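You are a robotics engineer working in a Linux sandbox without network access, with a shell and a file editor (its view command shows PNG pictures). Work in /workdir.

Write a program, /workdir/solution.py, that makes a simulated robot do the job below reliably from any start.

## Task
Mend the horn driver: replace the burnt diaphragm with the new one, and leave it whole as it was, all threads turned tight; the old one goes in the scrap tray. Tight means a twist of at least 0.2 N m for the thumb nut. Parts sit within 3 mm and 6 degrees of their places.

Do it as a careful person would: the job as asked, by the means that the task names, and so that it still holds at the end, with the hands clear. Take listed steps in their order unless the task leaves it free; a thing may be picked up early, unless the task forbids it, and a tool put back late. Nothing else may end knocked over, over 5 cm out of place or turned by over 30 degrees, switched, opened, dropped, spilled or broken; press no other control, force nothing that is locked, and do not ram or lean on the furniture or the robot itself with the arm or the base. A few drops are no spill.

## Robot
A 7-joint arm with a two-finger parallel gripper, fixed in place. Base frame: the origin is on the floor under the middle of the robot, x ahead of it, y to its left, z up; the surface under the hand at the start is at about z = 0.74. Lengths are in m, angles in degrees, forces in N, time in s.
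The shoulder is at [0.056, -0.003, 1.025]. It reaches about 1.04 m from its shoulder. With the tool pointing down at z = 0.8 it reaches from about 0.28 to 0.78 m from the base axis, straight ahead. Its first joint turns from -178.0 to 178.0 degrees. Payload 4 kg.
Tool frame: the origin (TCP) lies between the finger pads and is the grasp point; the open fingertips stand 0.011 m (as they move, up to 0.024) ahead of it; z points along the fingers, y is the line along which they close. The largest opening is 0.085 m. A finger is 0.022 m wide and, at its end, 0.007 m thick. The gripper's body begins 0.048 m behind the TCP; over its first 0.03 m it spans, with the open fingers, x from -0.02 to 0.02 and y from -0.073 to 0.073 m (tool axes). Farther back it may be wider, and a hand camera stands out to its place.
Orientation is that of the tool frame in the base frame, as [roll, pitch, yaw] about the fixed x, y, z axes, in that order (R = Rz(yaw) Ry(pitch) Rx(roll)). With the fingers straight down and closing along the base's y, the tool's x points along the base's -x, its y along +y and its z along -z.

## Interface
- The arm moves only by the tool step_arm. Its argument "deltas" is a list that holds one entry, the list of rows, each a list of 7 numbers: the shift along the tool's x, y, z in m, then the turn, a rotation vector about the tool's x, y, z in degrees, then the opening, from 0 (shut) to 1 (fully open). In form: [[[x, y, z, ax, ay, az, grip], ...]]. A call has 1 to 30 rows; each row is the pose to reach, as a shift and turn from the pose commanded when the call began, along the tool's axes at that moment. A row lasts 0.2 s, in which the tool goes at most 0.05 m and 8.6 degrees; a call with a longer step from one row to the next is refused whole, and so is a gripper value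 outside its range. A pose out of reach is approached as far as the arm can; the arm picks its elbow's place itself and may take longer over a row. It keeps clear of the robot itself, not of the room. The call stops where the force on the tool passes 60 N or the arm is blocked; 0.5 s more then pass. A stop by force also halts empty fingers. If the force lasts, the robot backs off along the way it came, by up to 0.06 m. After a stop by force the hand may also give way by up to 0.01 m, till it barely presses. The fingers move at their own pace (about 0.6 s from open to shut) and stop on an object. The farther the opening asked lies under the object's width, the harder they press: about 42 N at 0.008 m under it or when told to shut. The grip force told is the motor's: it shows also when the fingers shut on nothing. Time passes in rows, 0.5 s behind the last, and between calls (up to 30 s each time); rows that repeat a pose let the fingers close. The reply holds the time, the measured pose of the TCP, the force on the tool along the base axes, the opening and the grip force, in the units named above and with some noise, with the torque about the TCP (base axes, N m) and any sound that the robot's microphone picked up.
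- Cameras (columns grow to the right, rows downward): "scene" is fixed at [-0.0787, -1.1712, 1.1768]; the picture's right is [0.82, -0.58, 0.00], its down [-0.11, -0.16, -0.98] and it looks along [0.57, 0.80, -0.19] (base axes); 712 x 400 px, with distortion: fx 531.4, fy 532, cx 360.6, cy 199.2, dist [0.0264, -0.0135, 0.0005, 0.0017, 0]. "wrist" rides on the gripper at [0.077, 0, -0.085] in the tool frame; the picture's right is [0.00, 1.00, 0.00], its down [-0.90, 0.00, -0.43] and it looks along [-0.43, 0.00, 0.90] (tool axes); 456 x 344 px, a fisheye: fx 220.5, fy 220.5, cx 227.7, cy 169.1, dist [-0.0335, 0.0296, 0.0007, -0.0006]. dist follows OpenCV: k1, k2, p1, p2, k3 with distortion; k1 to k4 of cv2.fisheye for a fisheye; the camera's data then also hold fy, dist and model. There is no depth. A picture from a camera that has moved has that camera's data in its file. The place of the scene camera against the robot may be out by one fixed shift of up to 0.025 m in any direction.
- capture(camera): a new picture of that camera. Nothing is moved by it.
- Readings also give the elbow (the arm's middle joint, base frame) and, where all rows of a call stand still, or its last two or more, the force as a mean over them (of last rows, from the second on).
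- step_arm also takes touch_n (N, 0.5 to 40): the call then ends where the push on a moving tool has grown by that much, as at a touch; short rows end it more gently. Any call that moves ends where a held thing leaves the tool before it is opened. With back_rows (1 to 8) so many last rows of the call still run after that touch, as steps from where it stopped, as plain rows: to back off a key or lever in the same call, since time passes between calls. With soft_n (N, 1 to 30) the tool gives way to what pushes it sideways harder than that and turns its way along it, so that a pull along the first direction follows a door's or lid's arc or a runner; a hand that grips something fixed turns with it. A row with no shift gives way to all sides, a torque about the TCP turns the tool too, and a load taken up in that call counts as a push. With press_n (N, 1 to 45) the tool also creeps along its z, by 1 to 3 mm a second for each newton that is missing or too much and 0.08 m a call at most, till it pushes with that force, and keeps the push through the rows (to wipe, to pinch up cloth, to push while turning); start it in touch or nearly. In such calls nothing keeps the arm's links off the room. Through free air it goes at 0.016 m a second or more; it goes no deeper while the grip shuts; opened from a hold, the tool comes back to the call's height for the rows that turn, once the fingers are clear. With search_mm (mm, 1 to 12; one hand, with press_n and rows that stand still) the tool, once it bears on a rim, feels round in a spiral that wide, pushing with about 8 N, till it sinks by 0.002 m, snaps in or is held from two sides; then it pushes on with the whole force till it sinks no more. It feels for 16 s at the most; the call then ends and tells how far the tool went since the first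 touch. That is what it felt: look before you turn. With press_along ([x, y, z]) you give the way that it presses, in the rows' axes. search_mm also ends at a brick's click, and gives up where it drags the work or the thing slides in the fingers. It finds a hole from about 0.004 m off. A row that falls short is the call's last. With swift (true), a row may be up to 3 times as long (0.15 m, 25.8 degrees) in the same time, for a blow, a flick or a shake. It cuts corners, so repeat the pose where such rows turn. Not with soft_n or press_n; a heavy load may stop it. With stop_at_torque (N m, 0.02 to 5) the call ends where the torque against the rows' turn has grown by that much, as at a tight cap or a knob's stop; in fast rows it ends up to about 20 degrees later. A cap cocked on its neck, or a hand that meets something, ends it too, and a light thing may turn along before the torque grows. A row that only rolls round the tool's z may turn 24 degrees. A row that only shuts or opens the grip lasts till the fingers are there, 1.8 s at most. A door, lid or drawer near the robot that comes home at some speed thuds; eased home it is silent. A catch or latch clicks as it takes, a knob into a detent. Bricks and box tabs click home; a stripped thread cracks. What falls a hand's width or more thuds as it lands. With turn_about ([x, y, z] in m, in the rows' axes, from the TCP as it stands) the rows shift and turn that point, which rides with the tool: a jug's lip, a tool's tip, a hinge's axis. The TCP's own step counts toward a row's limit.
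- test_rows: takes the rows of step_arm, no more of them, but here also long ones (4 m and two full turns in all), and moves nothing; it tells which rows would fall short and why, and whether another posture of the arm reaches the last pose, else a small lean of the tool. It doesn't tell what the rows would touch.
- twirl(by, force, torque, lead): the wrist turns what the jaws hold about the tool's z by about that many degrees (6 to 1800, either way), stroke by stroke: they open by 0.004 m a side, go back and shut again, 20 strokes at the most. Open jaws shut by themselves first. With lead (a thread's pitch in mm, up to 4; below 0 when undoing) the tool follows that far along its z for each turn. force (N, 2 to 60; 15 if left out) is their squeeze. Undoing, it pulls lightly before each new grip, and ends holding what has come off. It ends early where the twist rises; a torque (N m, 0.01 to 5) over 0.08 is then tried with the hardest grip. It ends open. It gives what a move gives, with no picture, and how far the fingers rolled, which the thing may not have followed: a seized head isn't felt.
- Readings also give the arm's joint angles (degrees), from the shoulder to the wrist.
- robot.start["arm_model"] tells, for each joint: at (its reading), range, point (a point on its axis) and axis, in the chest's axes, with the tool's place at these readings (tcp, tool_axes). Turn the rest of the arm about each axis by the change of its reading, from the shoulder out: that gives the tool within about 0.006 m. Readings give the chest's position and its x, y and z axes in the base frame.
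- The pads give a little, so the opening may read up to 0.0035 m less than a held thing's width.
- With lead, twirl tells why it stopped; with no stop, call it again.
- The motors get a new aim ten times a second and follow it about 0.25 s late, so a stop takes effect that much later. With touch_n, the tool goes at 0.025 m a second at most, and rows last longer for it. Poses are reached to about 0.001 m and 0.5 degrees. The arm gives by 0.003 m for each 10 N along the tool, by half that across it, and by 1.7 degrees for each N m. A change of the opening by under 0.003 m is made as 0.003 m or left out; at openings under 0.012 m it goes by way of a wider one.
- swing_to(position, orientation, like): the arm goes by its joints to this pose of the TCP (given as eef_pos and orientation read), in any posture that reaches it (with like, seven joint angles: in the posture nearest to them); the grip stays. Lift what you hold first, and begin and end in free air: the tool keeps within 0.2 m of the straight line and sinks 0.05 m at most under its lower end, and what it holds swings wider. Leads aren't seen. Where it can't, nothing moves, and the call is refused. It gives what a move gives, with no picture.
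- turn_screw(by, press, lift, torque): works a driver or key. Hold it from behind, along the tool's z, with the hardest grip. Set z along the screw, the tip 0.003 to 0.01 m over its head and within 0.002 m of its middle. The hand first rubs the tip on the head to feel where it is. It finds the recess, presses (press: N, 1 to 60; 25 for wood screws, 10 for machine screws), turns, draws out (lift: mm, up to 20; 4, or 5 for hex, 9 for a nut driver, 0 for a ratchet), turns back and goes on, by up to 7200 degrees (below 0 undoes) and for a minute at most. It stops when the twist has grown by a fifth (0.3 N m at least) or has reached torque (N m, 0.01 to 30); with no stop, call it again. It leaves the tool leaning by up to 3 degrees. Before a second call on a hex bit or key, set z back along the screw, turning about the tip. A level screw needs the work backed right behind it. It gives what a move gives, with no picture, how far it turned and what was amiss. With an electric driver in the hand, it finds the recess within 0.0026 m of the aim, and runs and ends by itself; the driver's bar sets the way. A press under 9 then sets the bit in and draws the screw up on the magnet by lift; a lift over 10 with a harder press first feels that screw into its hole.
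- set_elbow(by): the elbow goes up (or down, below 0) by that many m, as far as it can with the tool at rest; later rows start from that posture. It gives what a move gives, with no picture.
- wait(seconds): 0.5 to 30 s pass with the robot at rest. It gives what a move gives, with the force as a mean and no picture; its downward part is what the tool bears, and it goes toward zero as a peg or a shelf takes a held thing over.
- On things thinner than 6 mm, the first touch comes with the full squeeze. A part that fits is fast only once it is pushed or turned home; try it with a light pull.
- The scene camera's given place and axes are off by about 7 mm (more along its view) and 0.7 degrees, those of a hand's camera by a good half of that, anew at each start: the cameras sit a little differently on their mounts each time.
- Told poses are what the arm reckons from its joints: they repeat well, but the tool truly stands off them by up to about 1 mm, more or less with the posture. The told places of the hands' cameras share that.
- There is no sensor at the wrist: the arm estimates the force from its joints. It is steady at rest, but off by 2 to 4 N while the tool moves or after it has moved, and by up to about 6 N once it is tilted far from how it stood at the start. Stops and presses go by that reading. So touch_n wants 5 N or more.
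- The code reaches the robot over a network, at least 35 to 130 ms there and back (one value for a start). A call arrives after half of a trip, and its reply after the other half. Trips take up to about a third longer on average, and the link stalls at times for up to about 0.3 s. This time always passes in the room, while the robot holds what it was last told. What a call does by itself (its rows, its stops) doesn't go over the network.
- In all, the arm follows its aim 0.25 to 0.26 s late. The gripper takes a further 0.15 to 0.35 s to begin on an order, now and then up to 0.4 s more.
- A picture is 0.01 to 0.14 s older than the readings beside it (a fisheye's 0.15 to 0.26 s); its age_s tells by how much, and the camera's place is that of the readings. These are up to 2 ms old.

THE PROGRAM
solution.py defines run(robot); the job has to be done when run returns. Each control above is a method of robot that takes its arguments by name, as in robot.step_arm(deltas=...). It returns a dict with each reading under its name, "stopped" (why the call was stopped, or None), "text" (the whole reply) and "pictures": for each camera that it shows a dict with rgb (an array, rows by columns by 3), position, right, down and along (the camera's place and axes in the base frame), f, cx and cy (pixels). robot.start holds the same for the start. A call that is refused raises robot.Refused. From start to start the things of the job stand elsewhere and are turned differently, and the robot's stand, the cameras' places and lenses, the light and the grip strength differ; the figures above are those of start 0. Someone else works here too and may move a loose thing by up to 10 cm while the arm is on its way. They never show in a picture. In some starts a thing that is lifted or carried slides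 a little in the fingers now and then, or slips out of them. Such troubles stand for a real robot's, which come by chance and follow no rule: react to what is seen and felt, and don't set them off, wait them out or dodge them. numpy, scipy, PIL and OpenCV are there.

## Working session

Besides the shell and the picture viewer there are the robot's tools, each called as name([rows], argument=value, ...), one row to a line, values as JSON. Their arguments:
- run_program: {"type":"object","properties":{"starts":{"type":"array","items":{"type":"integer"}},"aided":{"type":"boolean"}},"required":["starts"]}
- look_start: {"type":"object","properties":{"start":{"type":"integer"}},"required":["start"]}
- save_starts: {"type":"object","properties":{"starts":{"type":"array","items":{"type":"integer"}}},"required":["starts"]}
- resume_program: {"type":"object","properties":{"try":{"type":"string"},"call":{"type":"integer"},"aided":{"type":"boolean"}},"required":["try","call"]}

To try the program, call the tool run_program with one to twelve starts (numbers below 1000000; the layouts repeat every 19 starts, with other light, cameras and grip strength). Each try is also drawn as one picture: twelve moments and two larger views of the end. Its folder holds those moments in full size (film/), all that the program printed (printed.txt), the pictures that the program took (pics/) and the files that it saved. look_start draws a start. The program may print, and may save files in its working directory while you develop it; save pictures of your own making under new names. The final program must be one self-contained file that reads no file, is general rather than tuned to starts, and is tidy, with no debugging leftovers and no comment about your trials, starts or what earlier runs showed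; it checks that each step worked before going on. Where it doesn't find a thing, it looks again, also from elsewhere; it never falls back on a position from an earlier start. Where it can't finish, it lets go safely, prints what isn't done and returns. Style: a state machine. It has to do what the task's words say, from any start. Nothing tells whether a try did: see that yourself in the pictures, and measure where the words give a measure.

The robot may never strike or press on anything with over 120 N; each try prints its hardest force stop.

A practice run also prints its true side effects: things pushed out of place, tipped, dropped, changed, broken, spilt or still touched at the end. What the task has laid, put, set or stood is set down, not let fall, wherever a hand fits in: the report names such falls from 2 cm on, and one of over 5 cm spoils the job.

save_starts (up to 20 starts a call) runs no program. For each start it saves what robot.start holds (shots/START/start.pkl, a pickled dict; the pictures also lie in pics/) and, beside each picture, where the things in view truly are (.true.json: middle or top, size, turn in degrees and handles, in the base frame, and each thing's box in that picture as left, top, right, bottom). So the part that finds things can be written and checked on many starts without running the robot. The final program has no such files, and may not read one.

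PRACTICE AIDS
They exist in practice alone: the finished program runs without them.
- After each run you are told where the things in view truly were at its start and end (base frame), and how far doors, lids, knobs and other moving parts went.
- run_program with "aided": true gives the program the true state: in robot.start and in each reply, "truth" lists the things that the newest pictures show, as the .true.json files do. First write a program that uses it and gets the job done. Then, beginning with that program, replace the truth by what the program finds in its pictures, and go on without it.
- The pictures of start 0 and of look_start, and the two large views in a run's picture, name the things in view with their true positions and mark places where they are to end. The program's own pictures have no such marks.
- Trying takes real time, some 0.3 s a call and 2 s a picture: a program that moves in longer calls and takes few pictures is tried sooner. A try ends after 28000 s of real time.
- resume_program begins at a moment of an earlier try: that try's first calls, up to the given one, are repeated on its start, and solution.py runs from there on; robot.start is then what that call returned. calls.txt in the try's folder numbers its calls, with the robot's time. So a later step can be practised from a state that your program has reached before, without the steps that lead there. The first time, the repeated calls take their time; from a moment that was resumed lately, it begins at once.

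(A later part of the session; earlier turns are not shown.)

```bash
cd /workdir && cat src/c_*.py src/d_*.py src/e_*.py
```

```text
# ---------------------------------------------------------------- seeing

FAINT = 0.035


class Fit(NamedTuple):
    support: float
    pose: np.ndarray


class View:
    """One picture of the wrist camera, with the tool's pose and opening when it was taken."""

    def __init__(self, picture, mount, correction, opening):
        self.rgb = picture['rgb']
        self.told = camera_pose(picture)
        self.tool = self.told @ inverse(mount)
        self.camera = self.told @ correction
        self.focal = np.array([picture['f'], picture.get('fy', picture['f'])])
        self.middle = np.array([picture['cx'], picture['cy']])
        self.lens = np.array(picture['dist'][:4])
        self.fingers = Shape(boxes=finger_boxes(opening), edged=False)
        fine = cv2.resize(self.rgb.astype(np.float32), None, fx=2, fy=2, interpolation=cv2.INTER_CUBIC)
        fine = cv2.GaussianBlur(fine, (0, 0), 0.8)
        level = cv2.GaussianBlur(fine.mean(2), (0, 0), 5)[..., None] + 25
        dx, dy = (cv2.Sobel(fine, cv2.CV_32F, *order, scale=0.25) / level for order in ((1, 0), (0, 1)))
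        self.slopes = np.dstack([(dx * dx).mean(2), (dx * dy).mean(2), (dy * dy).mean(2)])

    @property
    def eye(self):
        return self.camera[:3, 3]

    def pixels(self, points, camera=None):
        local = placed(inverse(self.camera if camera is None else camera), points)
        r = np.maximum(np.hypot(local[..., 0], local[..., 1]), 1e-9)
        angle = np.minimum(np.arctan2(r, local[..., 2]), 1.6)
        bent = angle * (1 + np.polyval([*self.lens[::-1], 0], angle ** 2))
        return local[..., :2] * (bent / r)[..., None] * self.focal + self.middle

    def rays(self, pixels):
        flat = (np.asarray(pixels, float) - self.middle) / self.focal
        bent = np.maximum(np.linalg.norm(flat, axis=-1, keepdims=True), 1e-9)
        angle = bent
        for _ in range(8):
            angle = bent / (1 + np.polyval([*self.lens[::-1], 0], angle ** 2))
        return np.concatenate([flat / bent * np.sin(angle), np.cos(angle)], -1) @ self.camera[:3, :3].T

    def shows(self, points, bodies=()):
        """Whether each point is in the picture and hidden by neither fingers nor bodies."""
        pixels = self.pixels(points)
        seen = ((pixels > 4) & (pixels < np.array(self.rgb.shape[1::-1]) - 5)).all(1)
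        seen &= np.linalg.norm((pixels - self.middle) / self.focal, axis=1) < 1.02
        for shape, frame, slack in [(self.fingers, self.tool, -0.7 * MM), *((*body, 0.1 * MM) for body in bodies)]:
            back = inverse(frame)
            seen[seen] = ~shape.hides(placed(back, points[seen]), placed(back, self.eye), slack)
        return seen

    def contrast(self, pixels, normals):
        """The relative change of colour across an edge with this normal, less that along it."""
        xx, xy, yy = np.moveaxis(sample(self.slopes, 2 * pixels + 0.5), -1, 0)
        across = xx * normals[..., 0] ** 2 + 2 * xy * normals[..., 0] * normals[..., 1] + yy * normals[..., 1] ** 2
        return np.sqrt(np.maximum(2 * across - xx - yy, 0))

    def grain(self):
        """How clearly and which way edges run round each pixel, as a vector at twice their normal's angle."""
        xx, xy, yy = np.moveaxis(self.slopes, -1, 0)
        return cv2.resize(blur(np.dstack([xx - yy, 2 * xy]) / (xx + yy + FAINT ** 2)[..., None], 2.5), self.rgb.shape[1::-1])

    def edge_offsets(self, pixels, normals, reach):
        """How far off along each normal the nearest clear edge lies, and how clear it is (0 to 1)."""
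        steps = np.arange(-reach - 0.5, reach + 0.6, 0.25)
        profile = self.contrast(pixels[:, None] + steps[:, None] * normals[:, None], normals[:, None])
        profile = cv2.GaussianBlur(profile, (5, 1), 1.0)
        before, here, after = profile[:, :-2], profile[:, 1:-1], profile[:, 2:]
        merit = ((here > before) & (here >= after)) * np.sqrt(here) * np.exp(-(steps[1:-1] / reach) ** 2)
        best = np.arange(len(pixels)), merit.argmax(1)
        between = (after - before)[best] / np.maximum(2 * (2 * here - before - after)[best], 1e-9)
        return steps[1:-1][best[1]] + 0.25 * np.clip(between, -0.5, 0.5), clearness(here[best]) * (merit[best] > 0)


def camera_pose(picture):
    frame = pose(picture['position'])
    frame[:3, :3] = Rotation.from_matrix(np.array([picture[k] for k in ('right', 'down', 'along')]).T).as_matrix()
    return frame


def sample(image, pixels):
    """The image's values at these pixels, interpolated."""
    flat = pixels.reshape(-1, 2).astype(np.float32)
    grid = np.pad(flat, ((0, 256 - len(flat) % 256), (0, 0))).reshape(-1, 256, 2)
    values = cv2.remap(image, grid, None, cv2.INTER_LINEAR)
    return values.reshape(-1, *image.shape[2:])[:len(flat)].reshape(*pixels.shape[:-1], *image.shape[2:])


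def blur(image, sigma):
    return cv2.GaussianBlur(image.astype(np.float32), (0, 0), sigma)


def clearness(contrast):
    return contrast ** 2 / (contrast ** 2 + FAINT ** 2)


def visible_edges(view, bodies, others=()):
    """The edge points of the bodies (shape, pose) that the view should show: for each, its
    body's index, its place on that body, its pixel and the edge's normal there."""
    owners, points, world, ahead = [], [], [], []
    for index, (shape, frame) in enumerate(bodies):
        own, tangents = shape.edges(placed(inverse(frame), view.eye))
        owners.append(np.full(len(own), index))
        points.append(own)
        world.append(placed(frame, own))
        ahead.append(placed(frame, own + tangents * 0.1 * MM))
    owners, points, world, ahead = map(np.concatenate, (owners, points, world, ahead))
    seen = view.shows(world, [*bodies, *others])
    pixels = view.pixels(world[seen])
    along = unit(view.pixels(ahead[seen]) - pixels)
    return owners[seen], points[seen], pixels, along[:, ::-1] * (1, -1)


def edge_slopes(view, scene, values, owners, points, normals):
    """By how many pixels each edge point moves along its normal for a unit of each value."""
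    def project(trial):
        bodies, correction = scene(trial)
        frames = np.array([frame for _, frame in bodies])[owners]
        world = np.einsum('nij,nj->ni', frames[:, :3, :3], points) + frames[:, :3, 3]
        return view.pixels(world, None if correction is None else view.told @ correction)

    now = project(values)
    return np.stack([((project(values + step) - now) * normals).sum(1) for step in np.eye(len(values)) * 0.01], 1) * 100


def adjust(views, scene, spreads, others=(), reaches=(5, 4, 3, 2, 1.5, 1.5), values=None):
    """Fits the values (mm or degrees, expected within their spreads of 0) for which the edges of
    scene(values) = (bodies, camera correction or None) lie on the edges of the views."""
    spreads = np.array(spreads, float)
    values = np.zeros(len(spreads)) if values is None else np.array(values, float)
    for reach in reaches:
        bodies, correction = scene(values)
        found = []
        for view in views:
            if correction is not None:
                view.camera = view.told @ correction
            owners, points, pixels, normals = visible_edges(view, bodies, others)
            if len(pixels):
                found.append((edge_slopes(view, scene, values, owners, points, normals),
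                              *view.edge_offsets(pixels, normals, reach)))
        if not found:
            break
        slopes, offsets, clear = map(np.concatenate, zip(*found))
        step = np.zeros(len(values))
        for width in (reach, reach / 2, reach / 3, reach / 3):
            weights = clear / (1 + ((offsets - slopes @ step) / width) ** 2) ** 2
            step = np.linalg.solve((slopes.T * weights) @ slopes + np.diag(spreads ** -2),
                                   (slopes.T * weights) @ offsets - values / spreads ** 2)
        values = values + step
    return values


def support(views, bodies, others=()):
    """The share of the bodies' edges that the views confirm (0 to 1)."""
    marks = [np.zeros(10)]
    for view in views:
        _, _, pixels, normals = visible_edges(view, bodies, others)
        if len(pixels):
            offsets, clear = view.edge_offsets(pixels, normals, 1.5)
            marks.append(clear * np.exp(-(offsets / 1.0) ** 2))
    return np.concatenate(marks).mean()


def bodies_of(members, frame):
    """The bodies of a thing that is made of these members (shape, pose in it) and has this pose."""
    return [(shape, frame @ own) for shape, own in members]


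def refine(views, members, start, spreads, others=(), axes=np.eye(4)):
    """The fit of one thing from a start pose. The spreads are those of its shift along, and its
    turn about, the given axes."""
    def moved(values):
        return nudged(start, axes[:3, :3] @ values[:3] * MM, axes[:3, :3] @ values[3:])

    found = moved(adjust(views, lambda values: (bodies_of(members, moved(values)), None), spreads, others))
    return Fit(support(views, bodies_of(members, found), others), found)


def best_shift(views, bodies, span, others=()):
    """The level shift, of up to span, that lays the bodies' edges best on those of the views, and its merit."""
    steps = np.linspace(-span, span, 2 * int(span / MM) + 1)
    shifts = np.array(list(itertools.product(steps, steps, [0])))
    merits, count = -np.linalg.norm(shifts, axis=1), 10
    for view in views:
        owners, points, _, normals = visible_edges(view, bodies, others)
        some = slice(None, None, 1 + len(points) // 200)
        world = np.array([placed(bodies[owner][1], point) for owner, point in zip(owners[some], points[some])])
        if len(world):
            merits = merits + clearness(view.contrast(view.pixels(world + shifts[:, None]), normals[some]) / 2).sum(1)
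            count += len(world)
    return shifts[merits.argmax()], merits.max() / count


def match(views, members, starts, span, spreads, others=(), keep=3):
    """The best fit from those starts that look most promising after a level shift."""
    shifts = [best_shift(views, bodies_of(members, start), span, others) for start in starts]
    order = np.argsort([-merit for _, merit in shifts])[:keep]
    return best_of(refine(views, members, nudged(starts[index], shifts[index][0]), spreads, others) for index in order)


def best_of(fits):
    return max(fits, key=lambda fit: fit.support, default=Fit(0, np.eye(4)))


# ---------------------------------------------------------------- the bench from above

CELL = 2 * MM
CHART = np.stack(np.meshgrid(np.arange(0.2, 1.0, CELL), np.arange(-0.7, 0.75, CELL), [0.0], indexing='ij'), -1)[:, :, 0]


def cell_of(points):
    """Places as pixels of the chart."""
    return (np.asarray(points)[..., 1::-1] - CHART[0, 0, 1::-1]) / CELL


def chart_of(view, image, height, bodies=()):
    """An image of the view laid out on the level at this height, and where that is seen."""
    points = CHART + UP * height
    seen = view.shows(points[::2, ::2].reshape(-1, 3), bodies).reshape(points[::2, ::2].shape[:2])
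    seen = cv2.resize(seen.astype(np.float32), points.shape[1::-1]) > 0.99
    return sample(image, view.pixels(points)), seen


def bench_grey(view, height):
    """The bench's colour in this view, which is taken as grey."""
    colours, seen = chart_of(view, view.rgb, height)
    colours = colours[seen & (np.hypot(CHART[..., 0] - 0.58, CHART[..., 1] / 2) < 0.2)]
    return np.median(colours[colours.mean(1) >= np.percentile(colours.mean(1), 30)], 0) + 1


def hsv_of(rgb, grey):
    return cv2.cvtColor(((rgb + 6.0) / (grey + 6.0)).astype(np.float32), cv2.COLOR_RGB2HSV)


def coloured(hsv, colour):
    first, last, least, most = colour
    return ((hsv[..., 0] - first) % 360 <= last - first) & (hsv[..., 1] >= least) & (hsv[..., 1] <= most)


def likeness(view, kind, grey, known=()):
    """Which pixels have the part's colour and show none of the known bodies."""
    hsv = hsv_of(blur(view.rgb, 0.6), grey)
    around = cv2.medianBlur(np.clip(hsv[::2, ::2, 2] * 100, 1, 255).astype(np.uint8), 75)
    lightness = hsv[..., 2] * 100 / cv2.resize(around, hsv.shape[1::-1])
    shade = {0: hsv[..., 2] > 0.15, 1: lightness > 1.13, -1: lightness < 0.78}[kind.shade]
    cream = (kind is FELT) & coloured(hsv, CREAM) & (hsv[..., 2] > 0.65)
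    mask = (coloured(hsv, kind.colour) & shade | cream).astype(np.float32)
    for shape, frame in known:
        outline = cv2.convexHull(view.pixels(placed(frame, shape.points * 1.1)).round().astype(np.int32))
        cv2.fillConvexPoly(mask, outline, 0)
    return mask


def circle_chart(view, radius, height):
    """For each cell, how much of a level circle about it lies on edges (0 to 1)."""
    colours, seen = chart_of(view, view.rgb.astype(np.float32), height)
    level = blur(colours.mean(2), 3)[..., None] + 25
    dx, dy = (cv2.Sobel(colours, cv2.CV_32F, *order, scale=0.125) / level for order in ((1, 0), (0, 1)))
    strength = (dx * dx + dy * dy).mean(2)
    scale = seen / (strength + 0.025 ** 2)
    half = int(radius / CELL) + 3
    y, x = np.mgrid[-half:half + 1, -half:half + 1]
    ring = np.exp(-(np.hypot(x, y) - radius / CELL) ** 2)
    angle = 2 * np.arctan2(y, x)
    return sum(cv2.filter2D(slope.mean(2) * scale, -1, ring * wave / ring.sum()) for slope, wave in (
        (dx * dx - dy * dy, np.cos(angle)), (2 * dx * dy, np.sin(angle)))).clip(0).astype(np.float32)


def part_chart(view, kind, floor, grey, known=()):
    """For each cell, how likely the part lies there, on a floor at this height."""
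    radius, height = np.array(kind.rim) * MM
    tint, seen = chart_of(view, likeness(view, kind, grey, known), floor + height * 0.8)
    patch = np.clip(2.5 * (blur(tint * seen, 0.75 * radius / CELL) - blur(tint * seen, 2 * radius / CELL)), 0, 0.6)
    circle = cv2.dilate(circle_chart(view, radius, floor + height), None)
    if kind.shade:
        return blur(circle * patch * 2, 1)
    return blur(patch * (0.6 + circle) + 0.4 * circle * (kind is NUT), 1)


def peaks(chart, least, gap):
    """The places of the chart's peaks, the highest first."""
    tops = (chart >= least) & (chart == cv2.dilate(chart, np.ones((2 * int(gap / CELL) + 1,) * 2)))
    return CHART[tops][np.argsort(-chart[tops])]


def spot_driver(view, top, grey):
    """The rough pose of the assembled driver, whose magnet's top is at about this height."""
    nuts = cv2.dilate(part_chart(view, NUT, top + SEAT_HEIGHTS[NUT] * MM, grey), None)
    body = sum(cv2.dilate(circle_chart(view, radius * MM, top + height * MM), None, iterations=2)
               for radius, height in ((COVER.rim[0], SEAT_HEIGHTS[COVER] + COVER.rim[1]), (73, 0)))
    fits = []
    for yaw in range(0, 120, 3):
        chart = body * np.prod([sample(nuts, cell_of(CHART + 0.06 * heading(yaw + third))) + 0.05
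                                for third in THIRDS], 0) ** (1 / 3)
        fits.append(Fit(chart.max(), pose(CHART.reshape(-1, 3)[chart.argmax()] + UP * top, UP * yaw)))
    return best_of(fits)


def spot_tray(view, floor, grey):
    """The rough pose of the red tray, or None."""
    red, seen = chart_of(view, coloured(hsv_of(blur(view.rgb, 0.6), grey), TRAY_COLOUR).astype(np.float32), floor + 0.02)
    red = cv2.morphologyEx(((red > 0.5) & seen).astype(np.uint8), cv2.MORPH_CLOSE, np.ones((9, 9)))
    for outline in sorted(cv2.findContours(red, cv2.RETR_EXTERNAL, cv2.CHAIN_APPROX_NONE)[0], key=len, reverse=True):
        corners = cv2.boxPoints(cv2.minAreaRect(outline))[:, ::-1] * CELL + CHART[0, 0, :2]
        sides = sorted(np.diff(corners[:3], axis=0), key=np.linalg.norm)
        if np.linalg.norm(sides[0]) > 0.11 and np.linalg.norm(sides[1]) < 0.16:
            return pose([*corners.mean(0), floor], UP * bearing(sides[1]))
    return None


def merged_chart(views, height, bodies):
    """The bench's colours from several views, and where they are known."""
    total, weight = 0, 0
    for view in views:
        colours, seen = chart_of(view, view.rgb.astype(np.float32), height, bodies)
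        share = np.minimum(cv2.distanceTransform(seen.astype(np.uint8), cv2.DIST_L2, 3), 40)
        total, weight = total + colours * share[..., None], weight + share
    return total / np.maximum(weight, 1e-6)[..., None], weight > 0


def spot_mat(colours, plain, inside):
    """The pose of the mat, which is bluer than the table. Its y points away from the robot."""
    blueness = np.log((colours[..., 2] + 6) / (colours[..., :2].mean(2) + 6))
    share = blur(plain, 1.5)
    blueness = blur(blueness * plain, 1.5) / np.maximum(share, 1e-3)
    known = np.dstack([blueness, share > 0.7]).astype(np.float32)
    border = [(MAT_HALF * np.roll((side, along), axis), np.roll((side, 0), axis)) for axis in (0, 1) for side in (-1, 1)
              for along in np.linspace(-0.95, 0.95, int(MAT_HALF[1 - axis] / 0.01))]
    border, outward = (np.array(group) @ (1, 1j) for group in zip(*border))

    def merits(middles, yaw, gap):
        ends = [middles[:, None] + (border + side * gap * outward) * np.exp(1j * np.radians(yaw)) for side in (-1, 1)]
        inner, outer = (sample(known, cell_of(np.stack([end.real, end.imag], -1))) for end in ends)
        return (np.clip(inner[..., 0] - outer[..., 0], -0.05, 0.05) * inner[..., 1] * outer[..., 1]).mean(1)

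    middle, yaw = complex(*inside[:2]), -90.0
    for spans, step, turns, gap in ((MAT_HALF, 0.012, np.arange(-90, 90, 2.5), 0.014),
                                    ((0.03, 0.016), 0.004, np.arange(-3, 3.1, 0.6), 0.007),
                                    ((0.008, 0.005), 0.001, np.arange(-0.8, 0.9, 0.2), 0.003)):
        shifts = np.add.outer(np.arange(-spans[0], spans[0], step), 1j * np.arange(-spans[1], spans[1], step)).ravel()
        trials = [(middle + shifts * np.exp(1j * np.radians(yaw + turn)), yaw + turn) for turn in turns]
        scores = np.array([merits(*trial, gap) for trial in trials])
        turn, shift = np.unravel_index(scores.argmax(), scores.shape)
        middle, yaw = trials[turn][0][shift], trials[turn][1]
    return pose([middle.real, middle.imag, inside[2]], UP * yaw)


# ---------------------------------------------------------------- the arm

FULL_OPENING = 85 * MM
YAW_RANGE = 160
FLIP = pose(turn=(180, 0, 0))


class Setback(Exception):
    """A step did not go as planned."""


def tool_pose(place, yaw, lean=(0, 0)):
    """The tool pointing down, its camera toward the yaw, and then leant about the base's x and y."""
    return pose(place, (*lean, 0)) @ pose(turn=UP * yaw) @ FLIP


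def backed(tool, distance):
    return tool @ pose(-UP * distance)


class Arm:
    def __init__(self, robot):
        self.robot = robot
        model = robot.start['arm_model']
        base, shoulder, _, elbow, _, wrist, _ = np.array(model['point'])
        self.shoulder = np.array(robot.start['chest position']) + (*base[:2], shoulder[2])
        self.hand_length = np.linalg.norm(wrist - model['tcp'])
        self.span = np.linalg.norm(elbow - shoulder) + np.linalg.norm(wrist - elbow) - 4 * MM
        self.grip = FULL_OPENING
        self.read(robot.start)
        self.mount = inverse(self.tool) @ camera_pose(robot.start['pictures']['wrist'])
        self.correction = np.eye(4)
        self.shunned = []

    def read(self, reply, aim=None, trust=0.5):
        """Takes in a reply, and draws the commanded pose toward the measured one by the trust."""
        self.tool = pose(reply['eef_pos'], Rotation.from_euler('xyz', reply['orientation'], degrees=True)
                         .as_rotvec(degrees=True))
        self.opening, self.gripping = reply['opening'], reply['gripper_force'] > 1
        self.stopped = reply['stopped'] or ''
        miss = np.eye(4) if aim is None else inverse(aim) @ self.tool
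        if aim is None or self.stopped or (trust and np.linalg.norm(miss[:3, 3]) > 2.5 * MM):
            self.aim = self.tool
        else:
            self.aim = aim @ pose(trust * miss[:3, 3], trust * turn_of(miss))

    def azimuth(self, place):
        return bearing(place - self.shoulder)

    def values(self, tool):
        """A tool pose as place, yaw and lean, with the yaw as the wrist has to turn to it."""
        lean = turn_between(UP, -tool[:3, 2])
        azimuth = self.azimuth(tool[:3, 3])
        yaw = bearing(pose(turn=-lean)[:3, :3] @ tool[:3, 0])
        return np.array([*tool[:3, 3], azimuth + wrap(yaw - azimuth), *lean[:2]])

    def twist(self, tool):
        """How far the wrist is turned from its middle in this pose."""
        return self.values(tool)[3] - self.azimuth(tool[:3, 3])

    def upright(self, place, twist=0):
        """The tool pointing down at a place, or leant as far as reach needs it."""
        return self.within_reach(tool_pose(place, self.azimuth(place) + twist))

    def stretch(self, tool):
        return np.linalg.norm(tool[:3, 3] - self.hand_length * tool[:3, 2] - self.shoulder)

    def reaches(self, tool):
        return 0.34 < self.stretch(tool) < self.span and abs(self.twist(tool)) <= YAW_RANGE

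    def within_reach(self, tool):
        """The pose leant outward by as little as it takes to reach it."""
        axis = heading(self.azimuth(tool[:3, 3]) - 90)
        for angle in np.arange(0, 45, 0.5):
            leant = nudged(tool, turn=axis * angle)
            if self.stretch(leant) < self.span:
                break
        return leant

    def is_at(self, tool):
        miss = inverse(tool) @ self.tool
        return np.linalg.norm(miss[:3, 3]) < 3 * MM and np.linalg.norm(turn_of(miss)) < 2.5

    def send(self, rows, trust=0.5, **options):
        rows = [[*map(float, row), float(self.grip / FULL_OPENING)] for row in rows]
        aim = self.aim @ pose(rows[-1][:3], rows[-1][3:6])
        self.read(self.robot.step_arm(deltas=[rows], **options), aim, trust)

    def between(self, start, end, step):
        """The poses after the start and up to the end, in rows of at most this step."""
        first, last = self.values(start), self.values(end)
        turn = abs(last[3] - first[3]) + 1.5 * np.linalg.norm(last[4:] - first[4:])
        count = int(np.ceil(max(np.linalg.norm(last[:3] - first[:3]) / step, turn / 8.2, 1)))
        return [tool_pose(way[:3], way[3], way[4:]) for way in np.linspace(first, last, count + 1)[1:]]

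    def move(self, *ways, step=0.03, **options):
        """Moves through the poses, till the last or till something stops it."""
        poses = [row for pair in zip((self.aim, *ways), ways) for row in self.between(*pair, step)]
        for first in range(0, len(poses), 20):
            steps = [inverse(self.aim) @ row for row in poses[first:first + 20]]
            self.send([[*row[:3, 3], *turn_of(row)] for row in steps], **options)
            if self.stopped:
                break

    def feel(self, goal, step=1.5 * MM, force=5):
        """Moves gently toward the goal, and tells whether it met something."""
        self.move(goal, step=step, touch_n=force, trust=0)
        return 'force' in self.stopped

        self.grip = min(opening, FULL_OPENING)
        self.send([[0] * 6], trust=0)

    def stroke(self, opening, twist, pitch=0.0):
        """Sets the grip, then rolls to this twist of the wrist, following a thread of this pitch."""
        self.grip = opening
        angle = self.twist(self.aim) - twist
        self.send([[0, 0, pitch * turned / 360, 0, 0, turned]
                   for turned in np.linspace(0, angle, int(np.ceil(abs(angle) / 23)) + 1)], trust=0)

    def feel_for_hole(self):
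        self.send([[0] * 6] * 3, press_n=8, search_mm=3)
        self.aim = self.tool

    def twirl_tight(self, torque):
        """Turns the nut between the fingers on, and tells whether the twist has reached the torque."""
        self.read(self.robot.twirl(by=720, force=20, torque=torque, lead=PITCH / MM))
        self.grip = self.opening
        return 'torque asked' in self.stopped

    def swing(self, tool):
        self.read(self.robot.swing_to(
            position=tool[:3, 3].tolist(), like=[0, 0, 0, 95, 0, 60, 0],
            orientation=Rotation.from_matrix(tool[:3, :3]).as_euler('xyz', degrees=True).tolist()))

    def look(self):
        return View(self.robot.capture(camera='wrist')['pictures']['wrist'], self.mount, self.correction, self.opening)
```

```bash
cd /workdir && cat src/f_*.py
```

```text
# ---------------------------------------------------------------- what stands where

class Place(Enum):
    SEAT = 'in its seat'
    LOOSE = 'loose on its stud'
    BENCH = 'on the bench'
    TRAY = 'in the scrap tray'
    HAND = 'in the hand'
    ASTRAY = 'lying astray'
    LOST = 'not to be found'


@dataclass(eq=False)
class Part:
    kind: Kind
    seat: np.ndarray
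    place: Place
    pose: np.ndarray

    @property
    def middle(self):
        return placed(self.pose, self.kind.middle)


class Bench:
    """All that is known of the bench and the things on it. The room is a chart of how far each
    cell is from anything that is not bare table or mat."""

    def __init__(self, driver, mat, tray, room, grey):
        self.driver, self.mat, self.tray, self.room, self.grey = driver, mat, tray, room, grey
        self.nuts = [Part(NUT, seat_of(NUT, stud), Place.SEAT, driver @ seat_of(NUT, stud)) for stud in STUDS]
        self.stack = {kind: Part(kind, seat_of(kind), Place.SEAT, driver @ seat_of(kind))
                      for kind in (COVER, FELT, RING, GASKET, BURNT, NEW)}
        self.stack[NEW].place = Place.LOST
        self.layers = [self.stack[kind] for kind in (NEW, GASKET, RING, FELT, COVER)]
        self.parts = [*self.nuts, *self.stack.values()]

    @property
    def level(self):
        """The height of the mat's top."""
        return self.driver[2, 3] - MAGNET_HEIGHT

    def beneath(self, part):
        """The part that this one rests on in the mended driver."""
        return self.stack[COVER] if part.kind is NUT else self.layers[self.layers.index(part) - 1]

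    def steps(self):
        """What is left to do, in order: pairs of a part and the place that it has to get to."""
        burnt = self.stack[BURNT]
        if burnt.place is Place.TRAY:
            missing = list(itertools.dropwhile(lambda part: part.place is Place.SEAT, self.layers))
            off = [part for part in (*self.nuts, *missing[:0:-1]) if missing and part.place in (Place.SEAT, Place.LOOSE)]
        else:
            missing = self.layers
            off = [part for part in (*self.nuts, *missing[:0:-1]) if part.place is not Place.BENCH]
        nuts = [nut for nut in self.nuts if missing or nut.place is not Place.SEAT]
        return ([(part, Place.BENCH) for part in off] + [(burnt, Place.TRAY)] * (burnt.place is not Place.TRAY)
                + [(part, Place.SEAT) for part in (*missing, *nuts)])

    def move_driver(self, driver):
        for part in self.parts:
            if part.place in (Place.SEAT, Place.LOOSE):
                part.pose = driver @ inverse(self.driver) @ part.pose
        self.driver = driver
        self.mat[2, 3] = self.tray[2, 3] = self.level

    def members(self, without=None):
        """The magnet and the parts that are in their seats."""
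        return [(MAGNET, np.eye(4))] + [(part.kind.shape, part.seat) for part in self.lying(without)
                                        if part.place is Place.SEAT]

    def lying(self, without=None):
        return [part for part in self.parts if part is not without and part.place not in (Place.HAND, Place.LOST)]

    def bodies(self, without=None):
        return [(MAGNET, self.driver), (TRAY, self.tray)] + [(part.kind.shape, part.pose) for part in self.lying(without)]

    def neighbours(self, part):
        """The bodies that may hide some of a part."""
        return [(shape, frame) for shape, frame in self.bodies(part) if apart(frame[:3, 3], part.middle) < 0.18]

    def lookalikes(self, part):
        return [(other.kind.shape, other.pose) for other in self.lying(part)
                if not other.kind.shade and abs(other.kind.colour[0] - part.kind.colour[0]) < 30]

    def columns(self, without=None):
        """Upright cylinders (middle, radius, top) that enclose everything."""
        columns = [(self.driver[:3, 3], 0.076, self.driver[2, 3] + 0.055), (self.tray[:3, 3], 0.088, self.level + 0.025)]
        for part in self.lying(without):
            skin = placed(part.pose, part.kind.skin)
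            columns.append((part.middle, apart(skin, part.middle).max(), skin[:, 2].max()))
        return columns

    def beyond_mat(self, places):
        """How far each place lies outside the mat (below 0: on it)."""
        return (np.abs(placed(inverse(self.mat), places)[..., :2]) - MAT_HALF).max(-1)

    def in_tray(self, places):
        return (np.abs(placed(inverse(self.tray), places)[..., :2]) < (0.058, 0.053)).all(-1)

    def lies_in_tray(self, part):
        return self.in_tray(part.middle) and part.middle[2] < self.level + 0.03

    def floor(self, places):
        return self.level + np.where(self.in_tray(places), TRAY_FLOOR, -MAT_HEIGHT * (self.beyond_mat(places) > 0))

    def gaps(self, points, without=None):
        """How far each point is from the table and all that is on it."""
        gaps = points[:, 2] - self.level + MAT_HEIGHT
        for shape, frame in [(MAT, self.mat), *self.bodies(without)]:
            near = (gaps < 0.17) & ((apart(points, frame[:3, 3]) < 0.11) | (shape is MAT))
            if near.any():
                gaps[near] = np.minimum(gaps[near], shape.distance(placed(inverse(frame), points[near])))
        return gaps

    def relief(self, place, part):
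        """A chart of the height of what a part could rest on round this place."""
        near = apart(CHART, place) < 0.07 + part.kind.radius * MM
        levels = self.level + np.arange(-9, 130, 2) * MM
        filled = self.gaps((CHART[near][:, None] + np.outer(levels, UP)).reshape(-1, 3), part) < 0
        heights = np.full(near.shape, self.level, np.float32)
        heights[near] = (filled.reshape(-1, len(levels)) * levels).max(1) + MM
        return heights

    def hand_clearance(self, tool, openings, without=None):
        """The least room that the hand has beyond its margins."""
        points, margins = hand_skin(*openings)
        return (self.gaps(placed(tool, points), without) - margins).min()

    def over_mat(self, places):
        """The nearest places over which the hand keeps clear of the things behind and beside the mat."""
        return placed(self.mat, np.clip(placed(inverse(self.mat), places), (-0.42, -0.25, -1), (0.42, 0.13, 1)))

    def overhang(self, tool):
        """How far the hand sticks out behind or beside the mat, where other things stand."""
        points = placed(tool, hand_skin(FULL_OPENING)[0][::5])
        along, back = placed(inverse(self.mat), points)[:, :2].T
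        back -= 0.5 * (points[:, 2] - self.level)
        return max((back - MAT_HALF[1]).max(), (np.abs(along) - MAT_HALF[0] - 0.08).max(), 0)

    def off_seat(self, part):
        """A part's pose as seen from its seat."""
        return inverse(self.driver @ part.seat) @ part.pose

    def place_of(self, part):
        """What a part's pose makes of it."""
        miss = self.off_seat(part)
        if np.hypot(*miss[:2, 3]) < 2.6 * MM and tilt_of(miss) < 5:
            if part.kind is NUT and miss[2, 3] < THREAD_LENGTH + 3.5 * MM:
                return Place.LOOSE
            if abs(miss[2, 3]) < 2.6 * MM and (part.kind is not COVER or abs(wrap(bearing(miss[:, 0]), 120)) < 4):
                return Place.SEAT
        if tilt_of(part.pose) < 4 and abs(part.pose[2, 3] - self.floor(part.middle)) < 3 * MM:
            skin = placed(part.pose, part.kind.skin)
            if min(shape.distance(placed(inverse(frame), skin)).min() for shape, frame in self.bodies(part)) > 5 * MM:
                return Place.BENCH
        return Place.ASTRAY

    def spots(self, part, start):
        """Free, flat places for a part, each with a cost, those nearest to the start first."""
        radius = part.kind.radius * MM
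        places = CHART[::6, ::6].reshape(-1, 3)
        beyond = self.beyond_mat(places)
        free = (self.room[::6, ::6].ravel() > radius + 0.015) & (np.abs(beyond) > radius + 0.018)
        free &= (beyond < 0) | ((places[:, 0] < self.mat[0, 3]) & (beyond < 0.11))
        way = (places - start)[:, :2]
        costs = np.linalg.norm(way, axis=1) + 0.04 * (beyond > 0) + np.maximum(places[:, 0] - self.mat[0, 3], 0)
        for middle, size, top in self.columns(part):
            tall = top > self.level + 0.05
            free &= apart(places, middle) > size + radius + (0.045 if tall else 0.03)
            if apart(middle, start) > size + 0.03:
                along = np.clip(way @ (middle - start)[:2] / ((way ** 2).sum(1) + 1e-9), 0, 1)
                costs += 0.08 * (np.linalg.norm(along[:, None] * way - (middle - start)[:2], axis=1) < size + radius)
        return [(costs[index], places[index] + UP * self.floor(places[index]))
                for index in np.argsort(costs) if free[index]]


# ---------------------------------------------------------------- choosing holds

SQUEEZE, SPARE = 9 * MM, 14 * MM
MOST_LEAN = 62


@dataclass(eq=False)
class Grasp:
    """A way to hold a part: its pose in the tool frame, its width there, the opening from which
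    the fingers shut, the tilt at which it can be set down (0 is upright), and how awkward it is."""
    hold: np.ndarray
    width: float
    opening: float
    rest: float
    cost: float
    sure: bool = True

    @property
    def openings(self):
        return self.opening, self.width

    @property
    def straight(self):
        return tilt_of(self.hold) > 172 and self.hold[2, 3] > fingertip(self.width)


def pitch_of(hold):
    """The angle about the fingers' closing line from the tool's back to the part's axis."""
    return np.degrees(np.arctan2(hold[0, 2], -hold[2, 2]))


def resting(kind, hold, rest):
    """The tool's pose when the held part rests at this tilt on a floor, over the origin."""
    tool = FLIP @ pose(turn=(0, pitch_of(hold) - rest, 0))
    if rest == 0:
        tool = pose(turn=turn_between((tool @ hold)[:3, 2], UP)) @ tool
    middle = placed(tool @ hold, kind.middle)
    return nudged(tool, (-middle[0], -middle[1], -placed(tool @ hold, kind.skin)[:, 2].min()))


def can_rest(kind, hold, rest, openings):
    tool = resting(kind, hold, rest)
    points, margins = hand_skin(*openings)
    return 180 - tilt_of(tool) <= MOST_LEAN and (placed(tool, points)[:, 2] > margins).all()


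def usual_grasp(kind):
    width = kind.bands[0][0] * MM
    return Grasp(inverse(pose(UP * (kind.tips * MM + fingertip(width))) @ FLIP), width, width + SPARE, 0, 0)


@lru_cache(None)
def other_grasps(kind):
    """Holds from all round the closing line, for a part that lies on its side, head or askew."""
    grasps = []
    halfway = {NUT: 85, COVER: 72}.get(kind, 58)
    for (size, bottom, top), pitch, depth, offset, spare in itertools.product(
            kind.bands, range(-180, 180, 6), (12, 7, 4, 1, -2), (0, -5, 5), (SPARE, SPARE / 2)):
        width = size * MM
        hold = inverse(pose(UP * (bottom + top) / 2 * MM, (0, pitch, 0)) @ FLIP
                       @ pose((offset * MM, 0, depth * MM - fingertip(width))))
        line = placed(hold, np.outer(np.arange(bottom + 0.25, top, 0.5) * MM, UP))
        touch = 0.5 * ((np.abs(line[:, 0]) < 10 * MM) & (line[:, 2] < fingertip(width) - MM)).sum()
        if touch < 4:
            continue
        rest = next((rest for rest in (0, halfway, -halfway) if can_rest(kind, hold, rest, (width + spare, width))), None)
        cost = 40 + 3 * (10 - min(touch, 10)) + 25 * (spare < SPARE) + abs(offset) + max(4 - depth, 0)
        if rest is not None:
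            cost += (180 - tilt_of(resting(kind, hold, rest))) ** 2 / 80
        grasps.append(Grasp(hold, width, width + spare, rest, cost))
    return grasps


def pose_cost(arm, bench, tool):
    """How awkward a pose is to get to, about in degrees of turning."""
    stretch = arm.stretch(tool)
    failures = sum(apart(failed[:3, 3], tool[:3, 3]) < 0.04 and np.linalg.norm(turn_of(inverse(failed) @ tool)) < 25
                   for failed in arm.shunned)
    return (0.1 * abs(arm.values(tool)[3] - arm.values(arm.aim)[3]) + 1500 * bench.overhang(tool) + 150 * failures
            + 1000 * max(stretch - arm.span + 0.012, 0) + 400 * max(0.46 - stretch, 0))


def plan_grasp(arm, bench, part, grasps, suits):
    """The best of these grasps that is clear all the way, and the tool's pose for it, or None."""
    tilt = tilt_of(part.pose)
    if 5 < tilt < 175:
        first = bearing(part.pose[2, :2])
    else:
        first = 0 if part.kind is COVER else bearing(bench.driver[:3, 0] @ part.pose[:3, :3])
    options = []
    for spin in first + np.arange(0, 360, 15):
        frame = part.pose @ pose(turn=UP * spin)
        slope = np.degrees(np.arcsin(min(abs(frame[2, 1]), 1)))
        for grasp in grasps:
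            lean = np.degrees(np.arccos(np.clip(-frame[2, :3] @ grasp.hold[2, :3], -1, 1)))
            if lean <= MOST_LEAN and slope < 45:
                detour = 0 if grasp.rest == 0 else 200 if grasp.rest is not None and tilt > 120 else 400
                options.append((grasp.cost + detour + lean ** 2 / 80 + slope, frame, grasp))
    best = np.inf, None
    for cost, frame, grasp in sorted(options, key=lambda option: option[0]):
        if cost >= best[0]:
            break
        tool = frame @ inverse(grasp.hold)
        if (part.kind.shape.distance(placed(inverse(part.pose) @ tool, hand_skin(grasp.width + 4 * MM)[0])).min() < MM
                or not (arm.reaches(tool) and arm.reaches(backed(tool, 0.02)))):
            continue
        if any(bench.hand_clearance(backed(tool, back), grasp.openings[:1 if back else 2], part) < 0
               for back in (0, 0.015, 0.035)):
            continue
        as_it_lies = wrap(pitch_of(grasp.hold) - pitch_of(inverse(tool)))
        found = Grasp(inverse(tool) @ part.pose, grasp.width, grasp.opening,
                      as_it_lies if grasp.rest is None else grasp.rest, cost)
        room = bench.hand_clearance(nudged(tool, UP * 0.008), grasp.openings[:1], part)
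        cost += pose_cost(arm, bench, tool) + 3000 * max(0.007 - room, 0)
        if cost < best[0]:
            best = min(best, (cost + 100 * (not suits(found)), (found, tool)), key=lambda option: option[0])
    return best[1]


def plan_fit(arm, bench, part, grasp):
    """The turn of the held part about its axis at which the hand has room at its seat, or None."""
    spins = [0] if part.kind is COVER else np.arange(0, 360, 60) - bearing(grasp.hold[0, :2])
    options = []
    for spin in spins if grasp.straight else []:
        tool = bench.driver @ part.seat @ pose(turn=UP * spin) @ inverse(grasp.hold)
        if arm.reaches(tool) and bench.hand_clearance(tool, grasp.openings, part) > -MM:
            options.append((pose_cost(arm, bench, tool), spin))
    return min(options)[1] if options else None


def plan_set_down(arm, bench, part, grasp):
    """Where on the bench, and at what yaw, to set the held part down: a frame for resting()."""
    rest = resting(part.kind, grasp.hold, grasp.rest)
    best = np.inf, None
    for cost, spot in bench.spots(part, arm.aim[:3, 3]):
        if 1000 * cost >= best[0]:
            break
        for yaw in arm.values(arm.aim)[3] + np.arange(0, 360, 20):
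            frame = pose(spot, UP * yaw)
            tool = frame @ rest
            if arm.stretch(nudged(tool, UP * 0.07)) < arm.span and arm.reaches(tool):
                radial = abs(heading(yaw) @ heading(arm.azimuth(spot))) * (not grasp.straight)
                total = 1000 * cost + 3 * pose_cost(arm, bench, tool) + 150 * radial
                if total < best[0] and bench.hand_clearance(nudged(tool, UP * 0.012), grasp.openings[:1], part) > 0.008:
                    best = total, frame
    if best[1] is None:
        raise Setback(f'there is no free place for the {part.kind.name}')
    return best[1]


def plan_scrap(arm, bench, grasp):
    """Where in the tray to lay the held diaphragm: a frame for resting(), leant if reach needs it."""
    rest = resting(BURNT, grasp.hold, grasp.rest)
    points, margins = hand_skin(grasp.opening)
    best = np.inf, None
    for x, y, yaw in itertools.product(range(-24, 25, 6), range(-18, 19, 6), range(0, 360, 30)):
        frame = pose(placed(bench.tray, (x * MM, y * MM, TRAY_FLOOR)), UP * (bearing(bench.tray[:, 0]) + yaw))
        raised = nudged(frame @ rest, UP * 0.025)
        lean = turn_of(arm.within_reach(raised) @ inverse(raised))
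        frame = nudged(frame, UP * BURNT.radius * MM * np.sin(np.radians(np.linalg.norm(lean))), lean)
        tool = frame @ rest
        cost = np.hypot(x, y) + 4 * np.linalg.norm(lean)
        if cost < best[0] and arm.reaches(tool):
            room = (TRAY.distance(placed(inverse(bench.tray) @ nudged(tool, UP * 0.008), points)) - margins).min()
            cost += pose_cost(arm, bench, tool) + 4000 * max(0.008 - room, 0)
            if cost < best[0] and room > 2 * MM:
                best = cost, frame
    return best[1]


def route(arm, bench, goal, load):
    """Poses that take the hand and its load (points in the tool frame) over all that is in the way."""
    points = np.vstack([hand_skin(round(arm.grip, 3))[0][::2], load])
    ways = [arm.aim, *arm.between(arm.aim, goal, 0.025)]
    columns = bench.columns() + [(bench.driver[:3, 3], np.inf, bench.level + 0.008)]
    heights = []
    for way in ways:
        world = placed(way, points)
        heights.append(way[2, 3] + max((top + 0.011 - world[apart(world, middle) < size + 0.012, 2]).max(initial=0)
                                       for middle, size, top in columns))
    heights = np.minimum(np.maximum.accumulate(heights), np.maximum.accumulate(heights[::-1])[::-1])
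    heights = np.max([heights, [*heights[1:], 0], [0, *heights[:-1]]], 0)
    return [arm.within_reach(nudged(way, UP * (height - way[2, 3]))) for way, height in zip(ways, heights)] + [goal]
```

```bash
cd /workdir && cat src/g_*.py
```

```text
# ---------------------------------------------------------------- finding things

CONFIRMED, FOUND, SURE = 0.38, 0.43, 0.5
FIXED = 0.01


def chart_bench(views):
    """The bench as the views show it, or None if the driver or the tray is not in them."""
    level = TABLE_HEIGHT + MAT_HEIGHT
    grey = bench_grey(views[-1], level)
    score, driver = best_of(spot_driver(view, level + MAGNET_HEIGHT, grey) for view in views)
    trays = [spot_tray(view, level, grey) for view in views]
    trays = [tray for tray in trays if tray is not None]
    if score < 0.45 or not trays:
        return None
    colours, seen = merged_chart(views, level, [(Shape([(0, 0, 0, 82, -56, 72)], edged=False), driver)])
    _, saturation, value = np.moveaxis(hsv_of(blur(colours, 0.8), grey), -1, 0)
    plain = seen & (saturation < 0.14) & (value > 0.5) & (value < 1.4)
    room = CELL * cv2.distanceTransform(cv2.medianBlur(plain.astype(np.uint8), 3), cv2.DIST_L2, 3)
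    bench = Bench(driver, spot_mat(colours, plain, driver[:3, 3] - UP * MAGNET_HEIGHT), trays[0], room, grey)
    new = bench.stack[NEW]
    new.pose = next((pose(hint) for view in views for hint in hints(view, bench, new)), new.pose)
    return bench


def calibrate_camera(views, members, driver):
    """The driver's fit, and the correction to the camera's told pose, from views at several yaws."""
    def scene(values):
        frame = nudged(driver, (*values[:2] * MM, 0), UP * values[2])
        return bodies_of(members, frame), pose(values[3:6] * MM, values[6:])

    shifts = [best_shift([view], bodies_of(members, driver), 12 * MM)[0][:2] / MM for view in views]
    slopes = np.vstack([np.c_[np.eye(2), -view.told[:2, :2]] for view in views])
    x, y, right, down = np.linalg.lstsq(slopes, np.concatenate(shifts), rcond=None)[0]
    bodies, correction = scene(adjust(views, scene, (9, 9, 3, 4, 4, 4, 0.6, 0.6, 0.6), (), (8, 6, 5, 4, 3, 2, 1.5, 1.5),
                                      (x, y, 0, right, down, 0, 0, 0, 0)))
    return Fit(support(views, bodies), bodies[0][1]), correction


def fit_driver(view, bench, without=None, others=()):
    """The driver's fit near its last pose or, failing that, wherever the view shows its round plate."""
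    members, spreads = bench.members(without), (2, 2, FIXED, FIXED, FIXED, 1)
    fit = refine([view], members, bench.driver, spreads, others)
    if fit.support < CONFIRMED:
        top = bench.driver[2, 3]
        starts = [pose(middle + UP * top, UP * (bearing(bench.driver[:, 0]) + turn))
                  for middle in peaks(circle_chart(view, 72 * MM, top), 0.15, 0.02)[:2] for turn in range(-56, 60, 8)]
        fit = best_of([fit, match([view], members, starts, 6 * MM, spreads, others)])
    return fit


def own_turn(kind):
    """The spread of a part's turn about its axis, which shows only on the cover."""
    return 3 if kind is COVER else FIXED


def likelier(expected, other, margin=0.1):
    """The expected fit, unless the other is clearly better."""
    return other if other.support > expected.support + margin else expected


def fit_lying(view, bench, part):
    """The fit of a part that is thought to lie where it was."""
    members, others = part.kind.members, bench.neighbours(part)
    spreads = (3, 3, FIXED, FIXED, FIXED, own_turn(part.kind))
    return likelier(refine([view], members, part.pose, spreads, others),
                    match([view], members, [part.pose], 4 * MM, spreads, others))


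def fit_on_stud(view, bench, nut):
    starts = [bench.driver @ nut.seat @ pose(UP * rise * MM) for rise in (0, 3, 6, 10)]
    return best_of(refine([view], NUT.members, start, (0.05, 0.05, 3, FIXED, FIXED, FIXED), bench.neighbours(nut))
                   for start in starts)


def fit_held(view, bench, part, grasp, opening):
    """The fit of the held part, which may have slid or turned between the pads."""
    squash = np.eye(4)
    if part.kind.soft:
        squash[:3, :3] -= (1 - opening / grasp.width) * np.outer(grasp.hold[1, :3], grasp.hold[1, :3])

    def fit_from(slide, play):
        return refine([view], [(part.kind.shape, squash)], view.tool @ nudged(grasp.hold, slide),
                      (1.5, 0.3, play, FIXED, play, own_turn(part.kind)), bench.neighbours(part), view.tool)

    steady = fit_from((0, 0, 0), FIXED)
    slid = best_of(fit_from((x * MM, 0, z * MM), 1.5) for x, z in itertools.product((-6, -2, 2, 6), repeat=2))
    return likelier(steady, slid) if np.linalg.norm((slid.pose - steady.pose)[:3, 3]) > 3 * MM else steady


def hints(view, bench, part):
    """The places at which the view may show a lost part, the likeliest first."""
    kind, known = part.kind, bench.lookalikes(part)
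    on_bench, on_driver = (part_chart(view, kind, floor, bench.grey, known) for floor in (bench.level, bench.driver[2, 3]))
    chart = np.where(apart(CHART, bench.driver[:3, 3]) < 0.075, on_driver, on_bench)
    chart *= (0.5 + 0.5 * np.exp(-apart(CHART, part.middle) / 0.2)) * (apart(CHART, bench.over_mat(CHART)) < 0.1)
    return peaks(chart, 0.07, 0.03)


def attitudes(kind):
    """The part about its middle, at all tilts in all directions."""
    return [pose(turn=tilt * heading(direction)) @ pose(turn=UP * spin) @ pose(-kind.middle)
            for tilt in (0, 15, 30, 45, 60, 75, 90, 110, 130, 148, 164, 180) if tilt <= 90 or not kind.reversible
            for direction in (range(0, 360, 30) if tilt % 180 else [0])
            for spin in (range(0, 120, 15) if kind is COVER else [0])]


class Study:
    """Finds the pose of a lost part from close views of a place near it."""

    def __init__(self, views, bench, part, hint):
        self.views, self.bench, self.part, self.kind, self.hint = views, bench, part, part.kind, hint
        self.others = [(shape, frame) for shape, frame in bench.bodies(part) if apart(frame[:3, 3], hint) < 0.2]
        self.tints = [cv2.dilate(likeness(view, self.kind, bench.grey), None) for view in views]
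        self.grains = [view.grain() * blur(1 + tint, 1.5)[..., None] for view, tint in zip(views, self.tints)]
        self.shakes = np.random.default_rng(0).normal(size=(400, 6))

    def best(self):
        """The part lying level if it can be, else in any attitude."""
        fits = [self.fit(self.settled(start), 8) for start in self.candidates()[:24]]
        free = self.polished(best_of(fits))
        level = best_of(self.fit(start, FIXED) for fit in (free, *fits[:3]) for start in self.levelled(fit.pose))
        return likelier(level, free, 0.06)

    def votes(self, frames):
        """How well the coarse edges of the views suit each of these poses, which are much alike."""
        votes = np.zeros(len(frames))
        for view, grain in zip(self.views, self.grains):
            _, points, _, normals = visible_edges(view, [(self.kind.shape, frames[len(frames) // 2])])
            some = slice(None, None, 1 + len(points) // 50)
            x, y = normals[some].T
            found = sample(grain, view.pixels(points[some] @ frames[:, :3, :3].transpose(0, 2, 1) + frames[:, None, :3, 3]))
            votes += (found * np.c_[x * x - y * y, 2 * x * y]).sum((1, 2)) / (len(x) + 5)
        return votes

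    def candidates(self):
        """For each attitude, the best pose in which the part rests on something. The likeliest come first."""
        relief = self.bench.relief(self.hint, self.part)
        places = self.hint + np.mgrid[-45:46:3, -45:46:3, 0:1].reshape(3, -1).T * MM
        fits = []
        for attitude in attitudes(self.kind):
            skin = placed(attitude, self.kind.skin)
            skin = skin[skin[:, 2] < np.median(skin[:, 2]) + MM][::1 + len(skin) // 300] * (0.93, 0.93, 1)
            frames = np.tile(attitude, (len(places), 1, 1))
            frames[:, :3, 3] += places + np.outer((sample(relief, cell_of(places[:, None] + skin)) - skin[:, 2]).max(1), UP)
            votes = self.votes(frames)
            fits.append(Fit(votes.max(), frames[votes.argmax()]))
        return [fit.pose for fit in sorted(fits, key=lambda fit: -fit.support)]

    def settled(self, frame):
        """The pose drawn toward the best of many round it, in ever smaller steps."""
        for size in (1, 1, 0.7, 0.5, 0.3):
            shakes = self.shakes * size * (2 * MM, 2 * MM, 3 * MM, 6, 6, 6)
            frames = np.tile(frame, (len(shakes), 1, 1))
            frames[:, :3, :3] = Rotation.from_rotvec(shakes[:, 3:], degrees=True).as_matrix() @ frame[:3, :3]
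            frames[:, :3, 3] += shakes[:, :3]
            frame = nudged(frame, *shakes[np.argsort(-self.votes(frames))[:5]].mean(0).reshape(2, 3))
        return frame

    def levelled(self, frame):
        """The pose made level, on each of the floors that the part may have there."""
        bench, middle = self.bench, placed(frame, self.kind.middle)
        frame = nudged(frame, turn=turn_between(frame[:3, 2], UP * np.sign(frame[2, 2])))
        frame = nudged(frame, middle - placed(frame, self.kind.middle))
        skin = placed(frame, self.kind.skin)
        floors = [bench.floor(skin)]
        if apart(middle, bench.driver[:3, 3]) < 0.075:
            floors = [bench.driver[2, 3], (bench.driver @ self.part.seat)[2, 3] + THREAD_LENGTH * (self.kind is NUT)]
        return [nudged(frame, UP * (floor - skin[:, 2]).max()) for floor in floors]

    def polished(self, fit):
        """Fits again from all round a fit, whose edges may lie on the wrong ones of several rims."""
        turns = [np.zeros(3), *(10 * heading(direction) for direction in range(0, 360, 60))]
        for _ in range(3):
            former, fit = fit, best_of([fit] + [self.fit(nudged(fit.pose, UP * rise * MM, turn), 8)
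                                                for rise, turn in itertools.product((-2, 3), turns)])
            if fit.support < former.support + 0.01:
                break
        return fit

    def fit(self, start, play):
        """The fit from a start, with this play in height and tilt. It has less support if its edges
        lack the part's colour, or if it floats or sinks in."""
        share, frame = refine(self.views, self.kind.members, start, (3, 3, play / 3, play, play, 5), self.others)
        edges = [visible_edges(view, [(self.kind.shape, frame)], self.others)[2] for view in self.views]
        tinted = np.concatenate([[0], *map(sample, self.tints, edges)]).mean()
        gap = abs(self.bench.gaps(placed(frame, self.kind.skin), self.part).min())
        return Fit(share * min(0.25 + 2 * tinted, 1) - 0.04 * max(gap / MM - 3, 0), frame)
```

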